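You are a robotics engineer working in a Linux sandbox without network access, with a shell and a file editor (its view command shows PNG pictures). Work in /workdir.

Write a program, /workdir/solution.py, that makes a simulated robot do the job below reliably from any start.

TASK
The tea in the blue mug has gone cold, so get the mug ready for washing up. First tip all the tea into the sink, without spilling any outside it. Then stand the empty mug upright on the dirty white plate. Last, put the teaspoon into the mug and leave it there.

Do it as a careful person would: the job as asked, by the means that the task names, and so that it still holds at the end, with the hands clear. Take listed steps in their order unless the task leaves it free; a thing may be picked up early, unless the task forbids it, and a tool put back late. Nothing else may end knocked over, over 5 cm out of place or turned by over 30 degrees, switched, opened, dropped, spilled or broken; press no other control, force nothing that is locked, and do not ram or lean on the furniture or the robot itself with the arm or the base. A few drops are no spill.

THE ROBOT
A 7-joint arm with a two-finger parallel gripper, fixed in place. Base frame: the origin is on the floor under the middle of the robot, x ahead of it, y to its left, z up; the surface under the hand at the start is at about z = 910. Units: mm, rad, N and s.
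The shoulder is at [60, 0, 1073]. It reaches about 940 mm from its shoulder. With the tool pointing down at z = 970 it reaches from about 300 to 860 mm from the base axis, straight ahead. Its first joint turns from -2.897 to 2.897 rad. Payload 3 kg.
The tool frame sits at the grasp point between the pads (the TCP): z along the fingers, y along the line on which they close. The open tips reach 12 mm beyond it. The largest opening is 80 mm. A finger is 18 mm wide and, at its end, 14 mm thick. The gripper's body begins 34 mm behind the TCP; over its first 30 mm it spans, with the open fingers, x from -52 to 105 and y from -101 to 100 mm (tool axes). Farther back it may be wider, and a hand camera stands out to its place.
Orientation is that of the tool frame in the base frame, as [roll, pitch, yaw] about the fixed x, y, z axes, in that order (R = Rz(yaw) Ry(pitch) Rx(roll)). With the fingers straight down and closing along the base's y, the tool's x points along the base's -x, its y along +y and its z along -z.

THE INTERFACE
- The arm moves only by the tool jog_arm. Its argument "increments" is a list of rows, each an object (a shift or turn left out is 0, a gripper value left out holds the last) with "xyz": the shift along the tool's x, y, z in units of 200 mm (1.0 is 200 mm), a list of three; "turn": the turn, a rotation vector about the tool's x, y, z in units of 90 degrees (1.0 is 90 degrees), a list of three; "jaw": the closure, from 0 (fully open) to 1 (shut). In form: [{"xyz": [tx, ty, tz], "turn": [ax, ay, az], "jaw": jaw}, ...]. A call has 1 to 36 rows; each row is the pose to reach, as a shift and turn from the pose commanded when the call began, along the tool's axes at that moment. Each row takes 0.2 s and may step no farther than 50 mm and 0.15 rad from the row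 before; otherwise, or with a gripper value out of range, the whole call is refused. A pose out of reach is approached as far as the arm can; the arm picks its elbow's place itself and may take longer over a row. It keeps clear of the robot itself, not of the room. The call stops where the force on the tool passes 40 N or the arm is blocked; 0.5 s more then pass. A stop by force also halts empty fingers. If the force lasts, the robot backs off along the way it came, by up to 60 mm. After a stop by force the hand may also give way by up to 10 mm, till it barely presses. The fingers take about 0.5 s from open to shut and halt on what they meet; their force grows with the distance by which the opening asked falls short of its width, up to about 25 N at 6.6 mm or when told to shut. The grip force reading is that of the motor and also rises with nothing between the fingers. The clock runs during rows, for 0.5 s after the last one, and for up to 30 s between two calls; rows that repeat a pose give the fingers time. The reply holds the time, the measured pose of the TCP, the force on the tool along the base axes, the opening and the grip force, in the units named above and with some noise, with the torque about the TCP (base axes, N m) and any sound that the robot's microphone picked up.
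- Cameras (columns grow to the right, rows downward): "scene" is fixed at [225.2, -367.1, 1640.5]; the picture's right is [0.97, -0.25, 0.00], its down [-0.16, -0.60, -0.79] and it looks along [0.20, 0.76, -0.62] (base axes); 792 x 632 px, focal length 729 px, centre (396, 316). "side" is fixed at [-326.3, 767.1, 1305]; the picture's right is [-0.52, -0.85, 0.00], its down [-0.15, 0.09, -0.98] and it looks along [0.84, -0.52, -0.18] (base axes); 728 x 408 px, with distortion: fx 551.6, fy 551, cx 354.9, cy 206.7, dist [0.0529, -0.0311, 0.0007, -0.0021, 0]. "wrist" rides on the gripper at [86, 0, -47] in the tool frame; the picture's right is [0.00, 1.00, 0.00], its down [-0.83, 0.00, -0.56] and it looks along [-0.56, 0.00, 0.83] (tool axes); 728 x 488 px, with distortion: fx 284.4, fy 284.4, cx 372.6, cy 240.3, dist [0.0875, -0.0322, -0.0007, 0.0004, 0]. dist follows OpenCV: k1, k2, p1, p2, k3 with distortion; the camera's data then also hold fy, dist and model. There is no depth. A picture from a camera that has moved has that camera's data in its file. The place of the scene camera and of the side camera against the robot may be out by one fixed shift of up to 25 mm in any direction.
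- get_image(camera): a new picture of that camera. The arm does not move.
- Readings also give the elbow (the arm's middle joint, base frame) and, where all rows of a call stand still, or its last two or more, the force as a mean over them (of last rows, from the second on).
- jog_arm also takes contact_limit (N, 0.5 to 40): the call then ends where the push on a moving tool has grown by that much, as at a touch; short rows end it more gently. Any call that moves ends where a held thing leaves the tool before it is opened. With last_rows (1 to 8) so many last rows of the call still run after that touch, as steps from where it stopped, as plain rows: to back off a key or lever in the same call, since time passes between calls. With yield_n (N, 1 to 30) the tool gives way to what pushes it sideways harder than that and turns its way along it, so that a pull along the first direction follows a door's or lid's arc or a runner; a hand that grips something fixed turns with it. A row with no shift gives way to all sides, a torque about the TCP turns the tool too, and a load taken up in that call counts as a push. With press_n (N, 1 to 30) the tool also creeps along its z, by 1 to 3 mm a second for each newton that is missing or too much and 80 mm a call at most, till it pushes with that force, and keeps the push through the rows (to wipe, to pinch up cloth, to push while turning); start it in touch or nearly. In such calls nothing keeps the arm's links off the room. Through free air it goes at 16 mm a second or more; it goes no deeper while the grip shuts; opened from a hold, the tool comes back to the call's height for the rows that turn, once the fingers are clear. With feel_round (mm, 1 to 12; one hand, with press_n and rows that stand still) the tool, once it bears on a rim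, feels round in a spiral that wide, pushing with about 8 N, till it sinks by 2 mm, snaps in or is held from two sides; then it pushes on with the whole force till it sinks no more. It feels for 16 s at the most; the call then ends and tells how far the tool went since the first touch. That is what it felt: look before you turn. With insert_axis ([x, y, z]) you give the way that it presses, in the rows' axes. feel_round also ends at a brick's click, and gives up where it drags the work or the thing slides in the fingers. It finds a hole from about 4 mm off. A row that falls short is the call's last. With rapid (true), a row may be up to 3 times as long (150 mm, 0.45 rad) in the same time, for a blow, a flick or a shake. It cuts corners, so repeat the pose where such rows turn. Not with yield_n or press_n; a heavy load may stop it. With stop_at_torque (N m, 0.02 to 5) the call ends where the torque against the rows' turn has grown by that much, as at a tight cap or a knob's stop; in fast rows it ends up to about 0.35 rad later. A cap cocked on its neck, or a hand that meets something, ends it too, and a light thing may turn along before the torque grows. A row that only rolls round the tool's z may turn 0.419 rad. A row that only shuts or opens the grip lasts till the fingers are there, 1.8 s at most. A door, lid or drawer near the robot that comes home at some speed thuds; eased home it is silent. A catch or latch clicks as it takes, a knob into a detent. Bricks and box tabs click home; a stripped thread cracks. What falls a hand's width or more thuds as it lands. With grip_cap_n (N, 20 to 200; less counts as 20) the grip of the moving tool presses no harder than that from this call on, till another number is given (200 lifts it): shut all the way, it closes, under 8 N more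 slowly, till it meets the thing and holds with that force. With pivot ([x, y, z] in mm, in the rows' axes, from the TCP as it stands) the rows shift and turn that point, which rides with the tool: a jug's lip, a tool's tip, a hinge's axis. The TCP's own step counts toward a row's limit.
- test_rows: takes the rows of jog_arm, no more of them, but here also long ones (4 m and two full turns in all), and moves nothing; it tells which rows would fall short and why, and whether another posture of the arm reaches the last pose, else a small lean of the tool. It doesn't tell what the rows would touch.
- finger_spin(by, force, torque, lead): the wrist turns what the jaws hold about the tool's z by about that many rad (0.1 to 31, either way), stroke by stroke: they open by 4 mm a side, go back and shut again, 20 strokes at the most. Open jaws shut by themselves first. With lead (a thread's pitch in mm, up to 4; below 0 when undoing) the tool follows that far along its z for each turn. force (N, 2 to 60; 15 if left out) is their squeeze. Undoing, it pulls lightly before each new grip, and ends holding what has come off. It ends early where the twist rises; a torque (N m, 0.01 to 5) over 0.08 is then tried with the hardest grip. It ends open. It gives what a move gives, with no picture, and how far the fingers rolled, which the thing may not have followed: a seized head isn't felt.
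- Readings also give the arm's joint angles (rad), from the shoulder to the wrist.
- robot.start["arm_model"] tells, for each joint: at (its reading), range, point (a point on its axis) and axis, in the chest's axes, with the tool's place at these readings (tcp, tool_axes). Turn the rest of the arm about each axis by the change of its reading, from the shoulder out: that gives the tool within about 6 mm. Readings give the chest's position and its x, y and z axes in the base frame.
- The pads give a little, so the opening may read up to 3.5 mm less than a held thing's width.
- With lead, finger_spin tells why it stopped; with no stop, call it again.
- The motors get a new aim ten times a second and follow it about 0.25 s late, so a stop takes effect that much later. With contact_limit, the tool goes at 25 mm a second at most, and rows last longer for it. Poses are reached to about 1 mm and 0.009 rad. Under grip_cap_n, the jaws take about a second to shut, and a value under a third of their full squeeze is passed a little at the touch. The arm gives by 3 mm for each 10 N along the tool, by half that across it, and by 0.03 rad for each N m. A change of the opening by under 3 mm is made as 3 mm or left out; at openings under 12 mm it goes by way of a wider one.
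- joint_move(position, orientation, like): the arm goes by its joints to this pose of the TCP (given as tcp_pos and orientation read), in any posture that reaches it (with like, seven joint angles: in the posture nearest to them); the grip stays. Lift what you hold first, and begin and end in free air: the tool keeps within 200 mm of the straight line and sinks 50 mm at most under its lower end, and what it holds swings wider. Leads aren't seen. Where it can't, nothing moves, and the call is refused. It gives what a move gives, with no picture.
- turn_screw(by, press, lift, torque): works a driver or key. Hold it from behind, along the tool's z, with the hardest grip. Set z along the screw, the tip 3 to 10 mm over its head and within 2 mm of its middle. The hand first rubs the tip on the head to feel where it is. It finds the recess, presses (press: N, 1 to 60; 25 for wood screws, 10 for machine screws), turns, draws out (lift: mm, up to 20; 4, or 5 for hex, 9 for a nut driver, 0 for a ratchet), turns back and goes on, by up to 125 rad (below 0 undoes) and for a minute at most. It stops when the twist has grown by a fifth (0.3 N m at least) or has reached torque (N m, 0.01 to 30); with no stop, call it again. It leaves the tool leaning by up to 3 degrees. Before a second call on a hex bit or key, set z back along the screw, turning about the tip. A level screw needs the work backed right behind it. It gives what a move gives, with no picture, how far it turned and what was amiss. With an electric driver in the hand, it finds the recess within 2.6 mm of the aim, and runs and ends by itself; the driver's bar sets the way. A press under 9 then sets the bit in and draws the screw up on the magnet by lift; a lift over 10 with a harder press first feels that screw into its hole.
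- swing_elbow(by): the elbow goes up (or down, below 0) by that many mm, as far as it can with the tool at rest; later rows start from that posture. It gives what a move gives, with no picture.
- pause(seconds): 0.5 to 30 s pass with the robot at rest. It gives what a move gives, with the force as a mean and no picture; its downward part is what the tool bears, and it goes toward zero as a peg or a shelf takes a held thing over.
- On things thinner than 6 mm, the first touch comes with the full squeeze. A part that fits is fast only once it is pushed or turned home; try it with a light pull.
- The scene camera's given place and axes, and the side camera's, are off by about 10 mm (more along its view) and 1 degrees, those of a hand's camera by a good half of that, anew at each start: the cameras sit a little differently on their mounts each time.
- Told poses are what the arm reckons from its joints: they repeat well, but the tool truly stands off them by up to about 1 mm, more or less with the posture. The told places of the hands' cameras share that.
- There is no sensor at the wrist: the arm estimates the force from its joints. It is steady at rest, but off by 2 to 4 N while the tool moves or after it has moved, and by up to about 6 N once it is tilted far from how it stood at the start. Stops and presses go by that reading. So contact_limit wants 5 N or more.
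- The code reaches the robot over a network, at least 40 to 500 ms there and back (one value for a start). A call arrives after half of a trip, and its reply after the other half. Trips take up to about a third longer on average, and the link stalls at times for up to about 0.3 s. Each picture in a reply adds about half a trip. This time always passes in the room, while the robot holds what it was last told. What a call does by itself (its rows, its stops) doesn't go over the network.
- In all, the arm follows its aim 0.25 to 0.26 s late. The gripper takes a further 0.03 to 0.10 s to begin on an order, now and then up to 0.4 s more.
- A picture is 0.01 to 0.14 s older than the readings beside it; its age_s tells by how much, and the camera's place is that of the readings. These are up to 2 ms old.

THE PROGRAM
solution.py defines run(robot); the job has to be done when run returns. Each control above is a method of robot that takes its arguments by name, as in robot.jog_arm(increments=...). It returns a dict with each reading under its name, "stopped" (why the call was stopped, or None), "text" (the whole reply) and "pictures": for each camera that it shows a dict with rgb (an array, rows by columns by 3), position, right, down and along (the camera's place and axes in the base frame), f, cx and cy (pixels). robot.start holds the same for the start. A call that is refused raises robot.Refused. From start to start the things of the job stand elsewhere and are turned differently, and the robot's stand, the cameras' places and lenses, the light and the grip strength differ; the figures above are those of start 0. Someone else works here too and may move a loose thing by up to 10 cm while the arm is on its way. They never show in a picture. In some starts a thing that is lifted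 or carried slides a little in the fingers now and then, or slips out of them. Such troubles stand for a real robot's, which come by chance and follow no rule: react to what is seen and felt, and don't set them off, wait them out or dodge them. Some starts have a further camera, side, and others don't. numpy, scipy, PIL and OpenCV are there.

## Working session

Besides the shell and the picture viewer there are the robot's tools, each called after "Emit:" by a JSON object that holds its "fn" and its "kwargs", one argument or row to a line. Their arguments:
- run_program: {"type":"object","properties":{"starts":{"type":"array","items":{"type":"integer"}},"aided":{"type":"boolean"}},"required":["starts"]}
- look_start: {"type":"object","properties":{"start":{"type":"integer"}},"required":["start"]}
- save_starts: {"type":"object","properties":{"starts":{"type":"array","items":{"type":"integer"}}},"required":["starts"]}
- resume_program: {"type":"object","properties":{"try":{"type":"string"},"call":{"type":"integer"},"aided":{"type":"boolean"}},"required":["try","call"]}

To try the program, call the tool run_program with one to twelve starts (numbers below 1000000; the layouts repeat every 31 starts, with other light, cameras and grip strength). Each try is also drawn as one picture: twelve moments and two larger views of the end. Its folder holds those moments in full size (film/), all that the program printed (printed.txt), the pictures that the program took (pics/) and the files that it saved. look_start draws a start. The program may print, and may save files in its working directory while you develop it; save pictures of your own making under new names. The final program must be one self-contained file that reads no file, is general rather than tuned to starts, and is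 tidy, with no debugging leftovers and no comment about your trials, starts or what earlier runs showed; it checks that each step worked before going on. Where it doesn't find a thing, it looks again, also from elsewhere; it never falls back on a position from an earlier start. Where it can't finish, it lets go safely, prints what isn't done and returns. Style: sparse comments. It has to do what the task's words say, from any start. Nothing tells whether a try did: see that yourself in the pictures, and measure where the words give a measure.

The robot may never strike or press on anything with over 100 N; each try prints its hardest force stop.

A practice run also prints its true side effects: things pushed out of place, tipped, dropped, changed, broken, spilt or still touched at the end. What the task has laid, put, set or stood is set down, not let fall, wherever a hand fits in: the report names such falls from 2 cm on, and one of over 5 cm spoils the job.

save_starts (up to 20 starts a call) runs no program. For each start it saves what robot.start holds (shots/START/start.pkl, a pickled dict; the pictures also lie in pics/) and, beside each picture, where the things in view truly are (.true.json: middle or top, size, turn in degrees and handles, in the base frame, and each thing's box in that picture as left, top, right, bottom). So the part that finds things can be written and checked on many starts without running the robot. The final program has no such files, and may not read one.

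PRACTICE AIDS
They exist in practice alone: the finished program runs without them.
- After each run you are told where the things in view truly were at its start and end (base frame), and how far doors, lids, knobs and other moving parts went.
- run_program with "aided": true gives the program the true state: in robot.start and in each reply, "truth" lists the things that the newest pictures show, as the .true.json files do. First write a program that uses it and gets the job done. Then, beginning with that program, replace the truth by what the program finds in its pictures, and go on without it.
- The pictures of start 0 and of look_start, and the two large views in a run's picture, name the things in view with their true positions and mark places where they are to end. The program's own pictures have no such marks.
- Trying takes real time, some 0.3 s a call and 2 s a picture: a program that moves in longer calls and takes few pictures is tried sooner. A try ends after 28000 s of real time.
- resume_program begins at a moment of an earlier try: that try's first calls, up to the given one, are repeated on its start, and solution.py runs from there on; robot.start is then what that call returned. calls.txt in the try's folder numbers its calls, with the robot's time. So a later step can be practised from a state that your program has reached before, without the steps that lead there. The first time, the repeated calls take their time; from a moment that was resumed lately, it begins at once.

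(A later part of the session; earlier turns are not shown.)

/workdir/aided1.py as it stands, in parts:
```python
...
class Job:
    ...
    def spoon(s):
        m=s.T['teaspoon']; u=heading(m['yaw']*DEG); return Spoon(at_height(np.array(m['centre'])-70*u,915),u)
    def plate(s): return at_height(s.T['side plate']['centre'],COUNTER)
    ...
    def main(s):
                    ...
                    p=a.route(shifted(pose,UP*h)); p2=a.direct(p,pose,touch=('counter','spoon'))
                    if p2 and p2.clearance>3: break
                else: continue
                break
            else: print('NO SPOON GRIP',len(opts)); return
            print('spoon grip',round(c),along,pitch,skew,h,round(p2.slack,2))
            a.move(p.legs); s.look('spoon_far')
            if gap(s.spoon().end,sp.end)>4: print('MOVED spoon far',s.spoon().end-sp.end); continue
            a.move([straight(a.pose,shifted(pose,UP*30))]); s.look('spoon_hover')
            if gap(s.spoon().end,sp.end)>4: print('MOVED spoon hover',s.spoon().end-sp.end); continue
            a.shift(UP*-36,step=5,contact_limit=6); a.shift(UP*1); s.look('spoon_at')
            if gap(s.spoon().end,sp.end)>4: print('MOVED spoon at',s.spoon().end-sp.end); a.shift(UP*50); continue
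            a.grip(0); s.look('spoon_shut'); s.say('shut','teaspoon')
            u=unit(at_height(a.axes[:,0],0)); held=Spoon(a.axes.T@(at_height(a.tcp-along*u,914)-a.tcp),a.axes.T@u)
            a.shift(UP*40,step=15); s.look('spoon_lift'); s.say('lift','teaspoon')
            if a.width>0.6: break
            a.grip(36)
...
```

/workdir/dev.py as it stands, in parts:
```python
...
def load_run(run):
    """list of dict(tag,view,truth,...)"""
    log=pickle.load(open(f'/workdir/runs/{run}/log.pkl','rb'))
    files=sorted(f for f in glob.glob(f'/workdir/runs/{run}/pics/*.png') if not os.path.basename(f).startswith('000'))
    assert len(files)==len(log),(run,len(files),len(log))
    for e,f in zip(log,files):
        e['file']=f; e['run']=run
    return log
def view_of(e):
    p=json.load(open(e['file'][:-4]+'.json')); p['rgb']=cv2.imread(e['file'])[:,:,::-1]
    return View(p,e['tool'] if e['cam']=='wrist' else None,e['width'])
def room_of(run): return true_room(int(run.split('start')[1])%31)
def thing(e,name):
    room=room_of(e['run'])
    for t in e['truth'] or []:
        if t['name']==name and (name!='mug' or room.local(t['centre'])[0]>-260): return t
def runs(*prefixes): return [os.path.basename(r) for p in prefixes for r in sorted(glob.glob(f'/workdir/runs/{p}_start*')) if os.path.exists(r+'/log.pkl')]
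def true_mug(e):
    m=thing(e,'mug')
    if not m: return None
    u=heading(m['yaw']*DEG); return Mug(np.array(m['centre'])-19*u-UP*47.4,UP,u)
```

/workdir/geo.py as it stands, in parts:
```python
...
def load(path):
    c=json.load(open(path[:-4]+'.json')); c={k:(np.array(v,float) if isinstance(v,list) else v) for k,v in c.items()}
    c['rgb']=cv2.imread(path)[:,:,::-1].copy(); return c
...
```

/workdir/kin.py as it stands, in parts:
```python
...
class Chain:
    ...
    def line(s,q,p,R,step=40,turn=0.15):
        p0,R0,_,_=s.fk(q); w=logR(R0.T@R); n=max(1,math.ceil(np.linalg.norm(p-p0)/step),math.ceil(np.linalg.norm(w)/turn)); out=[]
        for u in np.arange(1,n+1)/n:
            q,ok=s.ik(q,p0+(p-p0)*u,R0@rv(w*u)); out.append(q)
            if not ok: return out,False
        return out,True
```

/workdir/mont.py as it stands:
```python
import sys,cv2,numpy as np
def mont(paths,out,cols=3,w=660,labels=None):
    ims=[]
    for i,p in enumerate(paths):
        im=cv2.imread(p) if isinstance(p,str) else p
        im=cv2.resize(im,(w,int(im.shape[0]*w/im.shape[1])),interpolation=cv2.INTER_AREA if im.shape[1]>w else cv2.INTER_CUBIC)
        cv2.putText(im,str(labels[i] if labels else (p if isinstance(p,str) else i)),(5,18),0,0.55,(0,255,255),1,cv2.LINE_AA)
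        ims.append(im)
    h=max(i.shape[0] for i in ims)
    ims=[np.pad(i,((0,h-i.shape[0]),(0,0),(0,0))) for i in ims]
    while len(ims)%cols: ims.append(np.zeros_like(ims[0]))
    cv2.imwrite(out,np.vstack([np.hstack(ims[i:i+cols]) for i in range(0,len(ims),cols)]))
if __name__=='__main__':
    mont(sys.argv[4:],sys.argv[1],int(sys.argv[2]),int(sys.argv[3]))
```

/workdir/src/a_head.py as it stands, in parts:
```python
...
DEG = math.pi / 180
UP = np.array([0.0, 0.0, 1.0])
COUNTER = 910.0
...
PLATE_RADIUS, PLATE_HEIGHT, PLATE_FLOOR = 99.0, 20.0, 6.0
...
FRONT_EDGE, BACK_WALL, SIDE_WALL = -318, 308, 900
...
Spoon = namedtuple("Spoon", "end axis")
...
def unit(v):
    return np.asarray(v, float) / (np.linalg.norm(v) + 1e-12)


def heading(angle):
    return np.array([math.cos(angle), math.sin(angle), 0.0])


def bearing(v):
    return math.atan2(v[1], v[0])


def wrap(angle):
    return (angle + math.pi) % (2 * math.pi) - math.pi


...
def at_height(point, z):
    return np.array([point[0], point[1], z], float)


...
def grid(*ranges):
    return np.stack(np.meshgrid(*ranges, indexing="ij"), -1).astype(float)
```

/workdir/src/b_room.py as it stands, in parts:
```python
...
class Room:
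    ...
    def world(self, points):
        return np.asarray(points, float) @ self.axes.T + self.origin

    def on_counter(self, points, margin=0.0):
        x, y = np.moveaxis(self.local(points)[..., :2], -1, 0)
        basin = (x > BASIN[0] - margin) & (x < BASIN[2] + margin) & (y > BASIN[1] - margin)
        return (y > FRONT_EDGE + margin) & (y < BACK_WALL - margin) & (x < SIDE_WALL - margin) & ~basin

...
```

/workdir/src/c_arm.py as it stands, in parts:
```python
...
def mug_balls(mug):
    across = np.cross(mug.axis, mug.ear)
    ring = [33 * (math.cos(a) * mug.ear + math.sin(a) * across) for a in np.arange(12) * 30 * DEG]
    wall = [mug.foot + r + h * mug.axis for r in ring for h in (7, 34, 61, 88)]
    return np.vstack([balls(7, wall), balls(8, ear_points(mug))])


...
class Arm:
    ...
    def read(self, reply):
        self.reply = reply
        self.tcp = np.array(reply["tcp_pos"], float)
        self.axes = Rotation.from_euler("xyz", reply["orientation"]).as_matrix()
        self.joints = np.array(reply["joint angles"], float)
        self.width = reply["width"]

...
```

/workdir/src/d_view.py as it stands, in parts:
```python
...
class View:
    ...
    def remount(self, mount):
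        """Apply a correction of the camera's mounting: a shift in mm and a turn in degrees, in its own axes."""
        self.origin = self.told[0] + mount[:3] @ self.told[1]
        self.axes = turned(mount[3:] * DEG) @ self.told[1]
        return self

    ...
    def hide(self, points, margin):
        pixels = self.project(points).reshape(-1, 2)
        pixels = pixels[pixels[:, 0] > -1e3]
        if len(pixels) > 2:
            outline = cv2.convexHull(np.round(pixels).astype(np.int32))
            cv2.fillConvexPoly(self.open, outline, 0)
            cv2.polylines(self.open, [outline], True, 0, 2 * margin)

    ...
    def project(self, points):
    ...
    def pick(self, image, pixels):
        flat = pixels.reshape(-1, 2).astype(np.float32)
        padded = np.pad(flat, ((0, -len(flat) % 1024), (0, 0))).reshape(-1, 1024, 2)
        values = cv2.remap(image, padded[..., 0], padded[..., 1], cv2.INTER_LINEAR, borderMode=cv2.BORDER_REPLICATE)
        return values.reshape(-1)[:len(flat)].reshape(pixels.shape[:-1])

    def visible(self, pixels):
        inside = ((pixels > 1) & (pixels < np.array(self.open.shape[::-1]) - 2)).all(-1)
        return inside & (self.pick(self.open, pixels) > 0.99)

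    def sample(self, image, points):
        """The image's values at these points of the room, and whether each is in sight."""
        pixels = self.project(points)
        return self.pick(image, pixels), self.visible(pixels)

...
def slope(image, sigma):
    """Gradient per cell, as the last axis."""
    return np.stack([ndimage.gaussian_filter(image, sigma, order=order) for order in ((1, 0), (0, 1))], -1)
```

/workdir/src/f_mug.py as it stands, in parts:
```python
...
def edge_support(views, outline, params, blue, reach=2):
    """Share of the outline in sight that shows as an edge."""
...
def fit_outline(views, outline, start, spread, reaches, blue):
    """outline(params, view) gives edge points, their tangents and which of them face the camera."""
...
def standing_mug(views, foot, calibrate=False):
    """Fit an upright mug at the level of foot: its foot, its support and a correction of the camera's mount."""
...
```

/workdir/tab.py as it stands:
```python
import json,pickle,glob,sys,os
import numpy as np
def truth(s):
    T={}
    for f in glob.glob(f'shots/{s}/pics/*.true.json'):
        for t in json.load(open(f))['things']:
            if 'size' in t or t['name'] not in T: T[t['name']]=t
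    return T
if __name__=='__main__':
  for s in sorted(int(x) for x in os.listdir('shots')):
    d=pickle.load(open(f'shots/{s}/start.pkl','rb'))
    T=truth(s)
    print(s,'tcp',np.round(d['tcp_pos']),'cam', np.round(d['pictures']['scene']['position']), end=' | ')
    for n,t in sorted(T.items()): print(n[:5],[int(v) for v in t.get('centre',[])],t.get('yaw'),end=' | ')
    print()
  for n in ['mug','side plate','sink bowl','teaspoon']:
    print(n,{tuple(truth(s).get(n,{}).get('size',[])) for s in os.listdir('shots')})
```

```bash
cd /workdir && sed -i 's/^DIM=.*/DIM=[38.1,0.5,39.8,1.0,37.5,3.0,38.6]/' src/f_mug.py && cat > src/g_flat.py <<'E'


# ---------------------------------------------------------------- finding plate and spoon

PLAN_CORNER, PLAN_CELL = np.array([180.0, -360.0]), 2.0


def plan_points(room, height, cell=PLAN_CELL):
    ticks = [np.arange(start, end, cell) + (cell - PLAN_CELL) / 2 for start, end in zip(PLAN_CORNER, (SIDE_WALL, BACK_WALL))]
    return room.world(grid(*ticks, [height])[:, :, 0])


def plan_edges(views, room, height, contrast):
    """Edges of the pictures laid onto a level above the counter, as strength times exp(2i * direction)."""
    points, total, count = plan_points(room, height, PLAN_CELL / 2), 0, 0
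    halve = lambda image: image.reshape(image.shape[0] // 2, 2, -1, 2).mean((1, 3))
    for view in views:
        light, seen = view.sample(view.light, points)
        gradient = slope(light, 0.8) @ [1, 1j]
        size = np.abs(gradient) + 1e-9
        weight = ndimage.binary_erosion(seen, iterations=3) * np.clip(450 / np.linalg.norm(points - view.origin, axis=-1), 0, 1) ** 3
        total = total + halve(weight * np.clip(size / contrast - 0.25, 0, 1) * (gradient / size) ** 2)
        count = count + halve(weight)
    return total / np.maximum(count, 0.3)


def correlate(image, offsets, weights):
    """For each cell of a plan, the weighted mean of the image at these offsets (mm) from it."""
    half = int(np.abs(offsets).max() / PLAN_CELL) + 3
    stencil = np.zeros((2 * half + 1,) * 2, np.float32)
    np.add.at(stencil, tuple((np.round(offsets / PLAN_CELL).astype(int) + half).T), weights / len(offsets))
    return cv2.filter2D(image.astype(np.float32), -1, cv2.GaussianBlur(stencil, (0, 0), 0.6), borderType=cv2.BORDER_CONSTANT)


def match_edges(edges, points, tangents):
    across = -(tangents[:, 0] + 1j * tangents[:, 1]) ** 2
    return correlate(edges.real, points[:, :2], across.real) + correlate(edges.imag, points[:, :2], across.imag)


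def plate_outline(centre):
    out = np.array([heading(a) for a in np.arange(0, 360, 3) * DEG])
    return centre + PLATE_RADIUS * out + UP * (PLATE_HEIGHT - 1), np.cross(UP, out), np.ones(len(out), bool)


def find_plate(views, room):
    """The middle of the plate and how well its rim shows; a red smear counts for it."""
    edges = plan_edges(views, room, PLATE_HEIGHT - 1, 0.015)
    places = plan_points(room, 0)
    scores = match_edges(edges, *plate_outline(np.zeros(3))[:2])
    smear = np.max([np.prod(view.sample(view.red, places + UP * PLATE_FLOOR), axis=0) for view in views], axis=0) > 0.12
    scores *= 1 + 0.3 * ndimage.maximum_filter(smear, 25)
    scores[~room.on_counter(places, 50)] = 0
    centre = places[np.unravel_index(scores.argmax(), scores.shape)]
    outline = lambda params, view: plate_outline(at_height(params, COUNTER))
    params = fit_outline(views, outline, centre[:2], [10, 10], (6, 4, 3), False)
    return at_height(params, COUNTER), scores, edge_support(views, outline, params, False)
E
cat > t_plate.py <<'E'
from dev import *
def calibrated(L,room):
    S=[e for e in L if e['tag'] in('survey','mug_far','mug_hover')][:6]; V=[view_of(e) for e in S]
    return standing_mug(V,at_height(true_mug(S[4]).foot,COUNTER),True)[2]
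if __name__=='__main__':
  for run in runs('009','014'):
    L=load_run(run); room=room_of(run); mount=calibrated(L,room); out=[]
    for tags in (['survey'],['plate_side'],['plate_over'],['plate_down'],['mug_left'],['mug_inside']):
        S=[e for e in L if e['tag'] in tags]
        if not S: continue
        V=[view_of(e).remount(mount) for e in S]
        for e,v in zip(S,V):
            if e['tag']!='survey':
                m=true_mug(e); v.hide(np.vstack([mug_balls(m)[:,:3]]),12)
        tp=[thing(e,'side plate') for e in L if thing(e,'side plate')][0]['centre']
        t0=time.time(); c,sc,sup=find_plate(V,room); t1=time.time()
        d=np.linalg.norm(plan_points(room,0)[...,:2]-tp[:2],axis=-1)
        out.append(f"{tags[0][-6:]} {(c-tp)[:2]} {sc[d<8].max():.2f}/{sc[d>25].max():.2f} {sup:.2f}")
    print(run,' | '.join(out),'%.1f'%(t1-t0))
E
python3 t_plate.py
```

```text
009_start2 survey [-1.4 -0.6] 0.88/0.32 0.82 | e_side [-0.5  0.5] 0.33/0.30 0.74 | e_over [0.3 0.7] 0.45/0.30 0.84 | e_down [ 0.6 -0.5] 0.32/0.29 0.84 | g_left [0.1 0.6] 0.40/0.32 0.82 | inside [-1.   0.2] 0.50/0.23 0.86 0.2
009_start4 survey [-0.7  0.5] 0.92/0.35 0.90 0.6
009_start5 survey [ 0.  -0.4] 0.81/0.28 0.91 | e_side [ 0.3 -0.9] 0.35/0.34 0.86 | e_over [ 0.4 -0.7] 0.36/0.25 0.96 | e_down [ 0.4 -0.4] 0.32/0.23 0.99 | g_left [ 0.  -0.7] 0.40/0.26 0.94 | inside [-0.6 -0.3] 0.46/0.26 0.88 0.2
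009_start6 survey [ 0.4 -0.1] 0.85/0.30 0.88 | e_side [ 1.2 -1.3] 0.42/0.31 0.83 | e_over [2.1 1. ] 0.49/0.32 0.70 | e_down [1.7 0.6] 0.35/0.26 0.69 | g_left [ 1.2 -0.5] 0.38/0.31 0.83 | inside [ 0.4 -0.5] 0.45/0.26 0.87 0.2
014_start10 survey [-0.8  0.6] 0.81/0.31 0.87 | e_side [-0.8  0.4] 0.36/0.22 0.80 | e_over [ 1.3 -0.1] 0.45/0.26 0.93 | e_down [ 1.  -0.2] 0.30/0.25 0.93 | g_left [ 1.2 -0.3] 0.40/0.34 0.94 | inside [ 1.2 -0.3] 0.57/0.39 0.95 0.3
014_start11 survey [ 0.2 -1.2] 0.81/0.31 0.87 | e_side [ 0.2 -1.4] 0.31/0.23 0.84 | e_over [-0.2 -1.8] 0.45/0.22 0.94 | e_down [-0.5 -1.6] 0.28/0.19 0.90 | g_left [ 0.2 -2.2] 0.37/0.30 0.93 | inside [ 0.4 -0.7] 0.60/0.23 0.97 0.2
014_start12 survey [-0.5 -0.2] 0.70/0.32 0.78 | e_side [-0.2  1.2] 0.30/0.25 0.78 | e_over [-1.6  0.5] 0.31/0.26 0.85 | e_down [0.7 2.1] 0.29/0.25 0.56 | g_left [-1.2  0.9] 0.40/0.34 0.92 | inside [-0.3 -0.4] 0.63/0.30 0.95 0.1
014_start14 survey [ 0.9 -1.4] 0.93/0.32 0.89 | e_side [86.  10.8] 0.29/0.31 0.46 | e_over [-0.8 -1.2] 0.32/0.30 0.76 | e_down [47.1 69.6] 0.18/0.29 0.39 | g_left [-0.2 -1.8] 0.31/0.27 0.85 | inside [-0.4 -2. ] 0.56/0.25 0.95 0.2
014_start15 survey [1.3 1.6] 0.85/0.30 0.90 | e_side [1.7 0.2] 0.43/0.20 0.94 | e_over [1.9 0.4] 0.40/0.21 0.96 | e_down [1.7 0.5] 0.33/0.21 0.94 | g_left [1.8 0.3] 0.40/0.31 0.97 | inside [1.8 1.2] 0.54/0.38 0.93 0.2
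014_start7 survey [-2.2  0.8] 0.97/0.31 0.90 | e_side [-0.2  0.3] 0.34/0.26 0.74 | e_over [-2.   0.9] 0.41/0.26 0.82 | e_down [-2.2  0.9] 0.31/0.24 0.69 | g_left [-1.6  1. ] 0.39/0.30 0.82 | inside [-2.1  0.9] 0.47/0.27 0.91 0.1
014_start8 survey [-1.3  1. ] 0.78/0.30 0.90 | e_side [-1.7 -0.1] 0.39/0.22 0.88 | e_over [-0.9 -1.3] 0.37/0.19 0.84 | e_down [-1.6 -1.4] 0.21/0.18 0.90 | g_left [-0.4 -1.2] 0.36/0.29 0.89 | inside [-0.6 -0.1] 0.54/0.22 0.90 0.2
014_start9 survey [-0.4  1.3] 0.91/0.31 0.94 | e_side [103.9  -0.5] 0.33/0.34 0.44 | e_over [0.7 2.1] 0.47/0.32 0.92 | e_down [0.8 2.2] 0.30/0.25 0.89 | g_left [1.6 2.2] 0.40/0.37 0.92 | inside [1.3 0.9] 0.73/0.28 0.97 0.2
```

```bash
cd /workdir && cat > t_sp0.py <<'E'
from dev import *
from t_plate import calibrated
ims=[]
def rect(v,o,u,w,k=8,L=(-10,150),W=(-25,25)):
    P=o+np.arange(*L,1/k)[None,:,None]*u+np.arange(*W,1/k)[:,None,None]*w
    px=v.project(P).astype(np.float32); im=cv2.remap(v.rgb[:,:,::-1].copy(),px[...,0],px[...,1],cv2.INTER_CUBIC)
    im=np.clip(im*150/np.median(im),0,255).astype(np.uint8)
    for x in range(L[0],L[1],10):
        cv2.line(im,((x-L[0])*k,0),((x-L[0])*k,14),(0,0,255)); cv2.putText(im,str(x),((x-L[0])*k+2,26),0,0.4,(0,0,255))
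        for y in range(W[0],W[1],5): cv2.circle(im,((x-L[0])*k,(y-W[0])*k),1,(0,255,0) if y else (0,0,255),-1)
    return im
for run in ['014_start7','009_start2']:
    L=load_run(run); mount=calibrated(L,room_of(run)); e=[x for x in L if x['tag']=='spoon_hover'][-1]; v=view_of(e).remount(mount)
    t=thing(e,'teaspoon'); print(t); u=heading(t['yaw']*DEG)
    ims.append(rect(v,at_height(np.array(t['centre'])-70*u,919),u,np.cross(UP,u)))
L=load_run('014_start9'); mount=calibrated(L,room_of('014_start9')); e=[x for x in L if x['tag']=='ins_top'][-1]; v=view_of(e).remount(mount)
t=thing(e,'teaspoon'); tcp,R=e['tool']; print(t,R.T@(np.array(t['centre'])-tcp))
u=R@unit([math.cos(14*DEG),0,math.sin(14*DEG)]); ims.append(rect(v,np.array(t['centre'])-70*u,u,R[:,1]))
cv2.imwrite('v/a.png',np.vstack(ims))
E
python3 t_sp0.py
```

```text
{'name': 'teaspoon', 'centre': [580.0, 344.0, 917.0], 'size': [140.0, 29.0, 14.0], 'yaw': 166.0, 'tilt': 0, 'foot_top_z': [910.0, 924.0], 'handles': [[599.0, 339.0, 917.0]]}
{'name': 'teaspoon', 'centre': [508.0, 382.0, 917.0], 'size': [140.0, 29.0, 14.0], 'yaw': -128.0, 'tilt': 0, 'foot_top_z': [910.0, 924.0], 'handles': [[520.0, 397.0, 917.0]]}
{'name': 'teaspoon', 'centre': [412.0, 203.0, 1094.0], 'size': [140.0, 29.0, 14.0], 'yaw': -145.0, 'tilt': 98, 'foot_top_z': [1024.0, 1164.0], 'handles': [[419.0, 208.0, 1112.0]]} [26.7  3.  16.7]
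```

View /workdir/v/a.png

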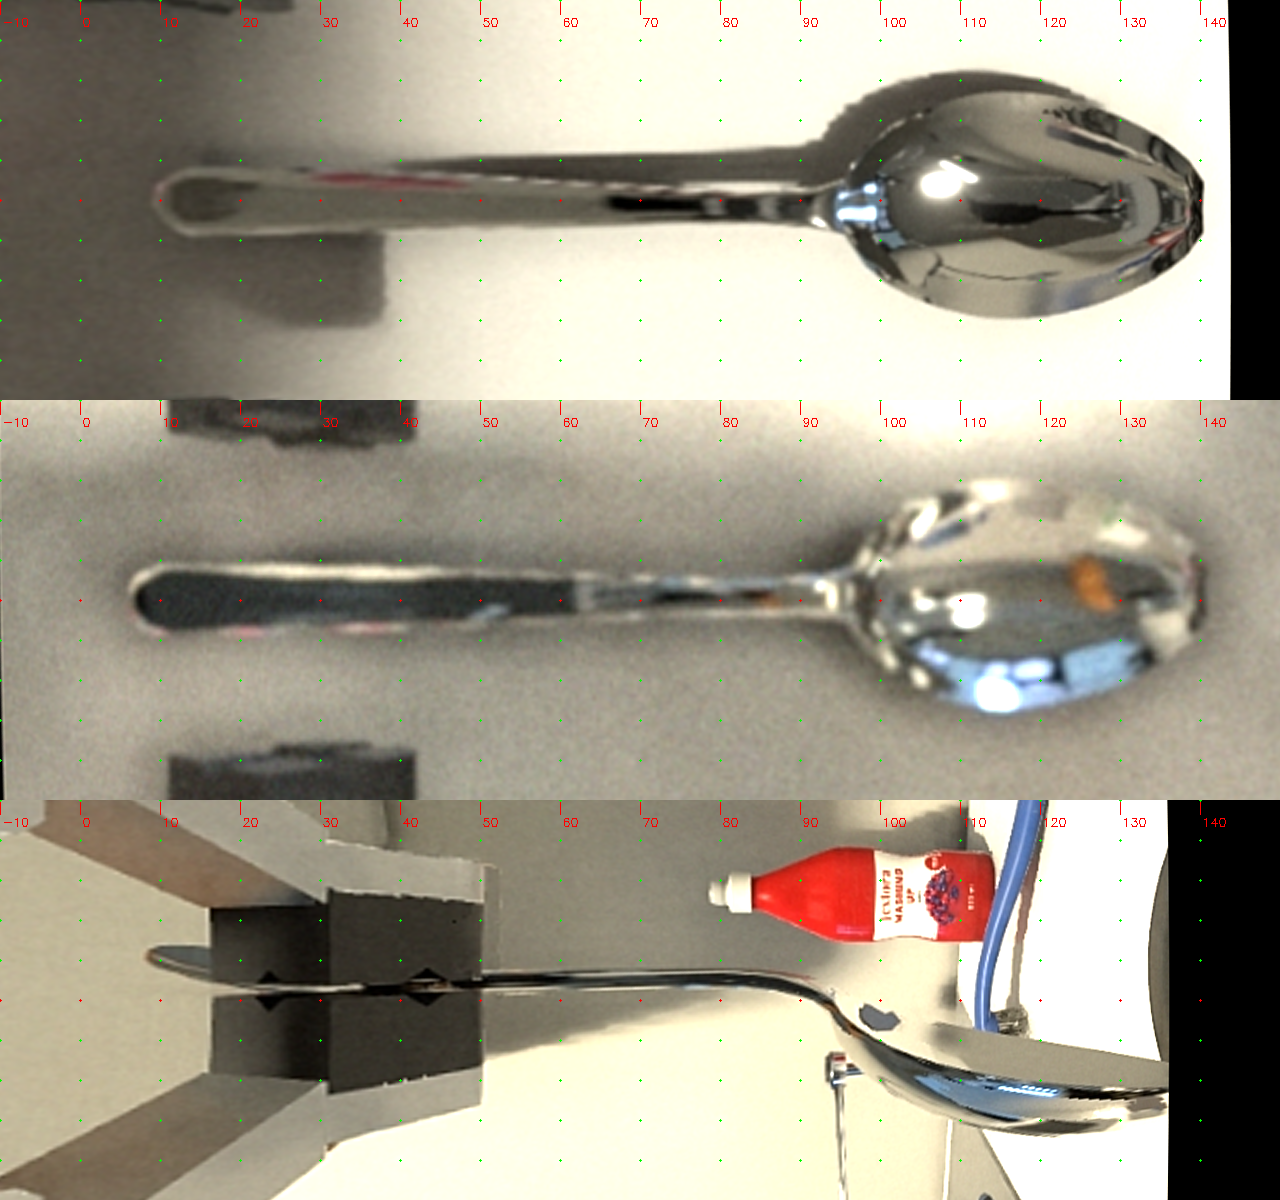

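```bash
cd /workdir && cat >> src/g_flat.py <<'E'


SPOON_SHAPE = np.array([[0, 1, 3], [4, 4.2, 3], [20, 4.4, 2], [40, 3.9, 5.5], [60, 3.1, 9], [80, 2.3, 12.5], [93, 2.4, 12],
                        [96, 4.5, 10], [100, 9, 10], [107, 13, 9], [116, 14.3, 9], [125, 12.8, 8], [133, 8.5, 8], [140, 2, 8]])


def spoon_outline(end, axis, face=UP, margin=0.0):
    """Both sides of a spoon whose hollow looks toward face; the first half of the points is the handle's."""
    along = np.r_[np.linspace(2, 90, 20), 117.5 - 22.5 * np.cos(np.linspace(0.15, 3.0, 20))]
    side = np.cross(face, axis)

    def edge(at):
        half, level = (np.interp(at, SPOON_SHAPE[:, 0], SPOON_SHAPE[:, k]) for k in (1, 2))
        middle = end + np.outer(at, axis) + np.outer(level, face)
        return np.stack([middle + np.outer(sign * (half + margin), side) for sign in (-1, 1)], 1).reshape(-1, 3)

    tangents = edge(along + 1) - edge(along - 1)
    return edge(along), tangents / np.linalg.norm(tangents, axis=1, keepdims=True), np.ones(80, bool)


def find_spoon(views, room, level=0.0):
    edges = plan_edges(views, room, level + 8, 0.06)
    places, best = plan_points(room, level), (-math.inf,)
    allowed = room.on_counter(places, -15)
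    all_=[]
    for yaw in np.arange(0, 360, 4) * DEG:
        axis = heading(yaw)
        points, tangents, _ = spoon_outline(-70 * axis, axis)
        around = np.vstack([spoon_outline(-70 * axis, axis, margin=12)[0], np.outer([-90, -84, -78, 78, 84, 90] * 4, axis)])
        handle, bowl = (np.maximum(match_edges(edges, points[part], tangents[part]), 0) for part in (slice(40), slice(40, 80)))
        scores = (np.sqrt(handle * bowl) - 0.5 * correlate(np.abs(edges), around[:, :2], np.ones(len(around)))) * allowed
        all_.append(scores)
        if scores.max() > best[0]:
            best = scores.max(), places[np.unravel_index(scores.argmax(), scores.shape)], room.yaw + yaw
    score, middle, yaw = best
    return (*fit_spoon(views, Spoon(middle - 70 * heading(yaw), heading(yaw))), np.max(all_,0))


def fit_spoon(views, spoon):
    def lying(params):
        return Spoon(at_height(params, spoon.end[2]) - 70 * heading(params[2] * DEG), heading(params[2] * DEG))

    outline = lambda params, view: spoon_outline(*lying(params))
    start = [*(spoon.end + 70 * spoon.axis)[:2], bearing(spoon.axis) / DEG]
    params = fit_outline(views, outline, start, [6, 6, 4], (7, 4, 3), False)
    return lying(params), edge_support(views, outline, params, False)
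E
cat > t_spoon.py <<'E'
from dev import *
from t_plate import calibrated
for run in runs('009','014'):
    L=load_run(run); room=room_of(run); mount=calibrated(L,room); out=[]
    groups=[[e for e in L if e['tag']=='survey']]+[[e] for e in L if e['tag'] in('spoon_far','spoon_hover')][:4]
    for S in groups:
        V=[view_of(e).remount(mount) for e in S]
        t=[thing(e,'teaspoon') for e in S if thing(e,'teaspoon')]
        if not t: out.append('unseen'); continue
        t=t[0]; tp=np.array(t['centre'])
        t0=time.time(); sp,sup,sc=find_spoon(V,room); t1=time.time()
        d=np.linalg.norm(plan_points(room,0)[...,:2]-tp[:2],axis=-1); u=heading(t['yaw']*DEG); err=sp.end+70*sp.axis-tp
        out.append(f"{S[0]['tag'][-4:]} [{err@u:.0f} {err@np.cross(UP,u):.0f} {wrap(bearing(sp.axis)-bearing(u))/DEG:.0f}] {sc[d<6].max():.2f}/{sc[d>25].max():.2f} {sup:.2f}")
    print(run,' | '.join(out),'%.1f'%(t1-t0))
E
python3 t_spoon.py
```

```text
009_start2 rvey [2 -1 0] 0.34/0.30 0.98 | _far [75 -168 -16] 0.31/0.39 0.75 | over [-6 -1 -0] 0.31/0.26 0.93 3.8
009_start4 rvey [-2 -3 1] 0.36/0.28 0.99 4.2
009_start5 rvey [-1 -1 1] 0.42/0.28 0.99 | _far [-2 0 1] 0.42/0.32 0.97 | over [-1 1 4] 0.37/0.30 0.91 | _far [-3 1 2] 0.37/0.26 0.99 | over [-3 0 1] 0.37/0.27 0.96 3.8
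009_start6 rvey [0 -0 0] 0.39/0.26 1.00 | _far [-0 0 -0] 0.35/0.33 1.00 | over [2 -4 3] 0.35/0.30 0.89 3.9
014_start10 rvey [-0 1 -0] 0.39/0.29 0.95 | _far [-1 -2 -2] 0.36/0.32 0.99 | over [2 1 0] 0.41/0.29 0.98 3.9
014_start11 rvey [2 -2 1] 0.42/0.30 0.99 | _far [2 1 1] 0.49/0.25 0.99 | over [-6 1 -0] 0.27/0.22 0.96 | _far [2 1 1] 0.50/0.27 1.00 | over [-2 0 2] 0.46/0.27 0.97 4.0
014_start12 rvey [1 0 -0] 0.29/0.29 0.98 4.8
014_start14 rvey [1 -3 0] 0.42/0.27 0.99 | _far [-2 0 -0] 0.43/0.30 1.00 | over [4 -0 3] 0.32/0.21 0.89 3.9
014_start15 rvey [2 -1 0] 0.48/0.28 1.00 | _far [-2 -3 -2] 0.38/0.34 0.97 | over [2 -1 -0] 0.46/0.37 1.00 3.8
014_start7 rvey [1 2 -1] 0.41/0.28 0.99 | _far [1 -0 1] 0.61/0.30 0.99 | over [2 0 0] 0.51/0.18 0.98 3.8
014_start8 rvey [-1 -1 2] 0.36/0.25 1.00 4.3
014_start9 rvey [1 1 -1] 0.49/0.28 0.99 | _far [-1 1 -1] 0.48/0.43 1.00 | over [1 5 -7] 0.35/0.26 0.82 | _far [1 1 -1] 0.45/0.43 0.99 | over [3 3 1] 0.42/0.28 0.82 3.8
```

```bash
cd /workdir && cat > t_sp1.py <<'E'
from dev import *
from t_plate import calibrated
ims=[]
for run,tag in [('009_start2','survey'),('009_start2','spoon_far'),('014_start12','survey'),('014_start9','spoon_far'),('014_start15','spoon_far'),('014_start14','survey')]:
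    L=load_run(run); room=room_of(run); mount=calibrated(L,room)
    S=[e for e in L if e['tag']==tag][:4 if tag=='survey' else 1]; V=[view_of(e).remount(mount) for e in S]
    P=plan_points(room,8,1.0); lights=[]; an=[]
    for v in V:
        l,seen=v.sample(v.light,P); l8=np.clip((l-2)*70,0,255).astype(np.uint8)
        med=cv2.medianBlur(l8,51); a=np.abs(l8.astype(float)-med)/70
        lights.append(np.where(seen,l8,np.nan)); an.append(np.where(seen,np.clip(a/0.3,0,1),np.nan))
    E=np.abs(plan_edges(V,room,8,0.06))
    f=lambda x: cv2.cvtColor(np.ascontiguousarray(np.nan_to_num(x).T[::-1]).astype(np.uint8),cv2.COLOR_GRAY2BGR)
    ims+=[f(np.nanmean(lights,0)),f(np.nanmean(an,0)*255),f(E*255)]
mont(ims,'v/a.png',6,320)
E
python3 t_sp1.py 2>/dev/null
```

```text
(no output)
```

View /workdir/v/a.png

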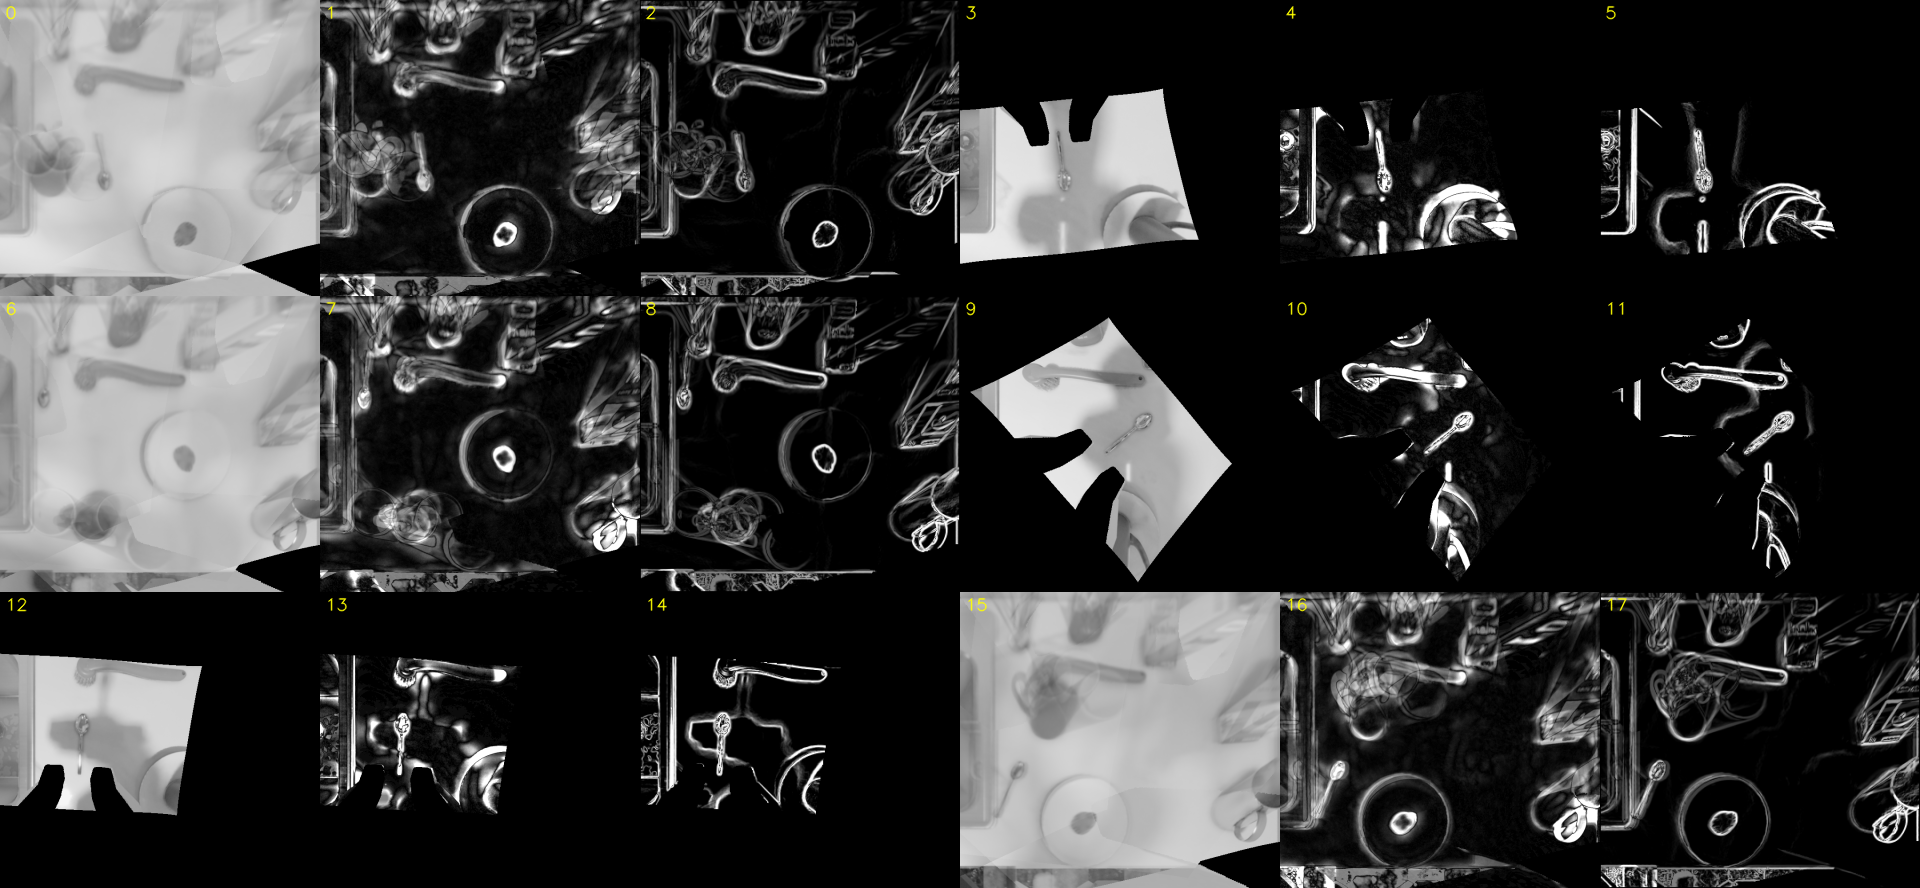

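```bash
cd /workdir && python3 - <<'E'
s=open('src/g_flat.py').read()
a=s.index("def plan_edges"); b=s.index("def correlate")
s=s[:a]+'''def plan_maps(views, room, height, contrast):
    """The pictures laid onto a level: edges as strength times exp(2i * direction), their strength, and strong colour."""
    points, total, count = plan_points(room, height, PLAN_CELL / 2), 0, 0
    halve = lambda image: image.reshape(image.shape[0] // 2, 2, -1, 2).mean((1, 3))
    for view in views:
        pixels = view.project(points)
        gradient = slope(view.pick(view.light, pixels), 0.8) @ [1, 1j]
        size = np.abs(gradient) + 1e-9
        strength = np.clip(size / contrast - 0.25, 0, 1)
        colour = np.clip(view.pick(np.maximum(view.blue, view.red), pixels) / 0.1 - 1, 0, 1)
        weight = ndimage.binary_erosion(view.visible(pixels), iterations=3) \\
            * np.clip(450 / np.linalg.norm(points - view.origin, axis=-1), 0, 1) ** 3
        total = total + np.array([halve(weight * m) for m in (strength * (gradient / size) ** 2, strength, colour)])
        count = count + halve(weight)
    total /= np.maximum(count, 0.3)
    return total[0], total[1].real, total[2].real, count > 0.05


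'''+s[b:]
s=s.replace("edges = plan_edges(views, room, PLATE_HEIGHT - 1, 0.015)","edges, strength, colour, seen = plan_maps(views, room, PLATE_HEIGHT - 1, 0.015)")
a=s.index("def find_spoon"); b=s.index("def fit_spoon")
s=s[:a]+'''def ring_of(radius, count=24):
    return radius * np.array([heading(2 * math.pi * k / count)[:2] for k in range(count)])


def spoon_features(views, room, level=0.0):
    edges, strength, colour, seen = plan_maps(views, room, level + 8, 0.06)
    places = plan_points(room, level)
    disc = np.vstack([ring_of(5, 8), ring_of(11, 16)])
    blobs = correlate(strength * (1 - colour), disc, np.ones(24)) - 0.7 * correlate(strength, ring_of(33), np.ones(24))
    blobs *= room.on_counter(places, -15)
    peaks = np.argwhere((blobs == ndimage.maximum_filter(blobs, 9)) & (blobs > 0.03))
    peaks = peaks[np.argsort(-blobs[tuple(peaks.T)])[:25]]
    cells = (peaks[:, None] + grid(np.arange(-4, 5), np.arange(-4, 5)).reshape(-1, 2)).reshape(-1, 2).astype(int)
    maps = [np.pad(ndimage.gaussian_filter(m, 0.6), 80) for m in (edges, strength, colour)]
    yaws, F = np.arange(0, 360, 3) * DEG, []
    for yaw in yaws:
        axis = heading(yaw); end = -117 * axis; side = np.cross(UP, axis)
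        at = lambda k, points: maps[k][tuple(np.moveaxis(cells[:, None] + 80 + np.round(points[:, :2] / PLAN_CELL).astype(int), -1, 0))]
        points, tangents, _ = spoon_outline(end, axis)
        aligned = -(at(0, points) * (tangents[:, 0] - 1j * tangents[:, 1]) ** 2).real
        inside = at(1, spoon_outline(end, axis, margin=-5)[0][46:74])
        around = at(1, spoon_outline(end, axis, margin=11)[0])
        ends = at(1, end + np.outer([-18, -13, -8, 148, 153, 158], axis))
        F.append(np.stack([aligned[:, :20].mean(1), aligned[:, 20:40].mean(1), aligned[:, 40::2].mean(1), aligned[:, 41::2].mean(1), inside.mean(1),
                           around[:, :40:2].mean(1), around[:, 1:40:2].mean(1), around[:, 40::2].mean(1), around[:, 41::2].mean(1),
                           ends[:, :3].mean(1), ends[:, 3:].mean(1), at(2, points).mean(1)], -1))
    return np.array(F), yaws, places[tuple(np.clip(cells, 0, np.array(blobs.shape) - 1).T)]


'''+s[b:]
open('src/g_flat.py','w').write(s)
E
cat > t_sp2.py <<'E'
from dev import *
from t_plate import calibrated
D=[]
for run in runs('008','009','014'):
    L=load_run(run); room=room_of(run); mount=calibrated(L,room)
    sv=[e for e in L if e['tag']=='survey']
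    groups=[sv,sv[2:3],sv[3:]]+[[e] for e in L if e['tag'] in('spoon_far','spoon_hover','mug_inside','mug_far')][:6]
    for S in groups:
        V=[view_of(e).remount(mount) for e in S]
        i=L.index(S[0]); t=[thing(e,'teaspoon') for e in S+L[:i][::-1]+L[i:] if thing(e,'teaspoon')][0]
        tp=np.array(t['centre']); u=heading(t['yaw']*DEG)
        vis=np.mean([v.visible(v.project(tp+np.outer(np.linspace(-68,68,20),u))) for v in V],0).__gt__(0).mean()
        t0=time.time(); F,yaws,pl=spoon_features(V,room); t1=time.time()
        d=np.linalg.norm(pl[:,:2]-(tp+47*u)[:2],axis=-1)[None]; da=np.abs(wrap(yaws+room.yaw-bearing(u)))[:,None]/DEG
        pos=(d<7)&(da<7); neg=(d>25)|(da>30)
        keep=(F[...,0]+F[...,1]>0.1)&(F[...,2]+F[...,3]>0.05)
        D.append((run,S[0]['tag'],len(S),vis,F[pos].astype(np.float32),F[neg&keep].astype(np.float32)))
print(t1-t0,len(D)); pickle.dump(D,open('v/spoonF.pkl','wb'))
E
python3 t_sp2.py
cat > t_sp3.py <<'E'
import pickle,numpy as np
from scipy.optimize import minimize
D=pickle.load(open('v/spoonF.pkl','rb'))
def score(F,w):
    h1,h2,b1,b2,fill,a1,a2,a3,a4,e1,e2,c=np.maximum(F,0).T
    h=np.sqrt((h1+.03)*(h2+.03)); b=np.sqrt((b1+.03)*(b2+.03))
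    return h**w[0]*b**w[1]*fill**w[2]-w[3]*np.minimum(a1,a2)-w[4]*(a1+a2)/2-w[5]*np.minimum(a3,a4)-w[6]*(a3+a4)/2-w[7]*(e1+e2)/2-w[8]*c
def ev(w):
    return np.array([(score(p,w).max() if len(p) and vis>0.9 else np.nan,score(n,w).max() if len(n) else 0) for _,_,_,vis,p,n in D])
def loss(w):
    r=ev(np.abs(w)); p=r[:,0][~np.isnan(r[:,0])]; n=r[:,1]; sd=np.sqrt(p.var()+n.var()); thr=(np.percentile(p,10)+np.percentile(n,90))/2
    return np.log1p(np.exp(-(p-thr)/sd*4)).mean()+np.log1p(np.exp((n-thr)/sd*4)).mean()
w=np.array([.4,.3,.3,.2,.2,.2,.2,.1,.5])
for k in range(2):
    r=ev(w); print(np.round(w,2),loss(w),'pos',np.round(np.nanpercentile(r[:,0],[0,5,25,50]),2),'neg',np.round(np.percentile(r[:,1],[50,75,95,100]),2))
    if k==0:
        D=[(a,b,c,d,p,n[np.argsort(-score(n,w))[:1500]]) for a,b,c,d,p,n in D]
        w=np.abs(minimize(loss,w,method='Nelder-Mead',options=dict(maxfev=700)).x)
for d,x in zip(D,r):
    if d[3]>0.9 and not x[0]>x[1]+0.1: print(d[:4],len(d[4]),np.round(x,2))
E
python3 t_sp3.py
```

```text
Traceback (most recent call last):
  File "/workdir/t_sp2.py", line 10, in <module>
    i=L.index(S[0]); t=[thing(e,'teaspoon') for e in S+L[:i][::-1]+L[i:] if thing(e,'teaspoon')][0]
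ValueError: The truth value of an array with more than one element is ambiguous. Use a.any() or a.all()
Traceback (most recent call last):
  File "/workdir/t_sp3.py", line 3, in <module>
    D=pickle.load(open('v/spoonF.pkl','rb'))
                  ~~~~^^^^^^^^^^^^^^^^^^^^^
FileNotFoundError: [Errno 2] No such file or directory: 'v/spoonF.pkl'
```

```bash
cd /workdir && sed -i 's/i=L.index(S\[0\]);/i=[k for k,x in enumerate(L) if x is S[0]][0];/' t_sp2.py && python3 t_sp2.py && python3 t_sp3.py
```

```text
0.9321742057800293 94
[0.4 0.3 0.3 0.2 0.2 0.2 0.2 0.1 0.5] 0.9092210387570575 pos [0.23 0.29 0.41 0.49] neg [0.32 0.37 0.4  0.43]
[0.23 0.37 0.37 0.13 0.23 0.26 0.24 0.15 0.28] 0.6958655280891698 pos [0.22 0.31 0.41 0.5 ] neg [0.31 0.35 0.39 0.45]
('008_start1', 'mug_far', 1, np.float64(1.0)) 215 [0.35 0.3 ]
('008_start3', 'survey', 4, np.float64(1.0)) 20 [0.31 0.28]
('008_start3', 'spoon_hover', 1, np.float64(1.0)) 0 [ nan 0.33]
('009_start2', 'spoon_far', 1, np.float64(1.0)) 110 [0.33 0.34]
('009_start2', 'spoon_hover', 1, np.float64(1.0)) 0 [ nan 0.26]
('009_start4', 'survey', 1, np.float64(1.0)) 185 [0.22 0.3 ]
('009_start5', 'survey', 1, np.float64(1.0)) 50 [0.35 0.38]
('014_start10', 'spoon_far', 1, np.float64(1.0)) 280 [0.4  0.34]
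('014_start11', 'survey', 1, np.float64(1.0)) 115 [0.33 0.37]
('014_start12', 'mug_far', 1, np.float64(1.0)) 60 [0.31 0.33]
('014_start14', 'survey', 1, np.float64(1.0)) 145 [0.25 0.37]
('014_start15', 'spoon_far', 1, np.float64(1.0)) 180 [0.42 0.34]
('014_start7', 'survey', 1, np.float64(1.0)) 160 [0.35 0.34]
('014_start7', 'mug_far', 1, np.float64(1.0)) 125 [0.38 0.29]
('014_start8', 'survey', 1, np.float64(1.0)) 110 [0.25 0.37]
('014_start8', 'survey', 1, np.float64(1.0)) 120 [0.43 0.4 ]
('014_start9', 'spoon_hover', 1, np.float64(1.0)) 0 [ nan 0.21]
```

```bash
cd /workdir && cat > t_sp4.py <<'E'
from dev import *
from t_plate import calibrated
def score(F,w=[0.23,0.37,0.37,0.13,0.23,0.26,0.24,0.15,0.28]):
    h1,h2,b1,b2,fill,a1,a2,a3,a4,e1,e2,c=np.moveaxis(np.maximum(F,0),-1,0)
    h=np.sqrt((h1+.03)*(h2+.03)); b=np.sqrt((b1+.03)*(b2+.03))
    return h**w[0]*b**w[1]*fill**w[2]-w[3]*np.minimum(a1,a2)-w[4]*(a1+a2)/2-w[5]*np.minimum(a3,a4)-w[6]*(a3+a4)/2-w[7]*(e1+e2)/2-w[8]*c
ims=[]
for run,tag,sl in [('008_start3','survey',slice(4)),('009_start2','spoon_far',slice(1)),('009_start2','spoon_hover',slice(1)),('009_start4','survey',slice(2,3)),('014_start14','survey',slice(2,3)),('014_start8','survey',slice(2,3)),('014_start12','mug_far',slice(1)),('014_start10','spoon_far',slice(1))]:
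    L=load_run(run); room=room_of(run); mount=calibrated(L,room)
    S=[e for e in L if e['tag']==tag][sl]; V=[view_of(e).remount(mount) for e in S]
    F,yaws,pl=spoon_features(V,room); sc=score(F)
    t=[thing(e,'teaspoon') for e in S+L if thing(e,'teaspoon')][0]; tp=np.array(t['centre']); u=heading(t['yaw']*DEG)
    d=np.linalg.norm(pl[:,:2]-(tp+47*u)[:2],axis=-1)[None]; da=np.abs(wrap(yaws+room.yaw-bearing(u)))[:,None]/DEG
    k,i=np.unravel_index(np.where((d>25)|(da>30),sc,-1).argmax(),sc.shape); un=heading(yaws[k]+room.yaw)
    for end,ax in ((at_height(tp-70*u,910),u),(pl[i]-117*un,un)):
        P=end+UP*8+np.arange(-30,170,1.)[None,:,None]*ax+np.arange(-45,45,1.)[:,None,None]*np.cross(ax,UP)
        v=V[2 if len(V)>1 else 0]; px=v.project(P).astype(np.float32)
        im=cv2.remap(v.rgb[:,:,::-1].copy(),px[...,0],px[...,1],cv2.INTER_LINEAR); g=np.linalg.norm(slope(v.pick(v.light,px),0.8),axis=-1)
        ims+=[np.clip(im*1.2,0,255).astype(np.uint8),cv2.cvtColor(np.clip(g/0.2*255,0,255).astype(np.uint8),cv2.COLOR_GRAY2BGR)]
mont(ims,'v/a.png',4,400)
E
python3 t_sp4.py
```

```text
(no output)
```

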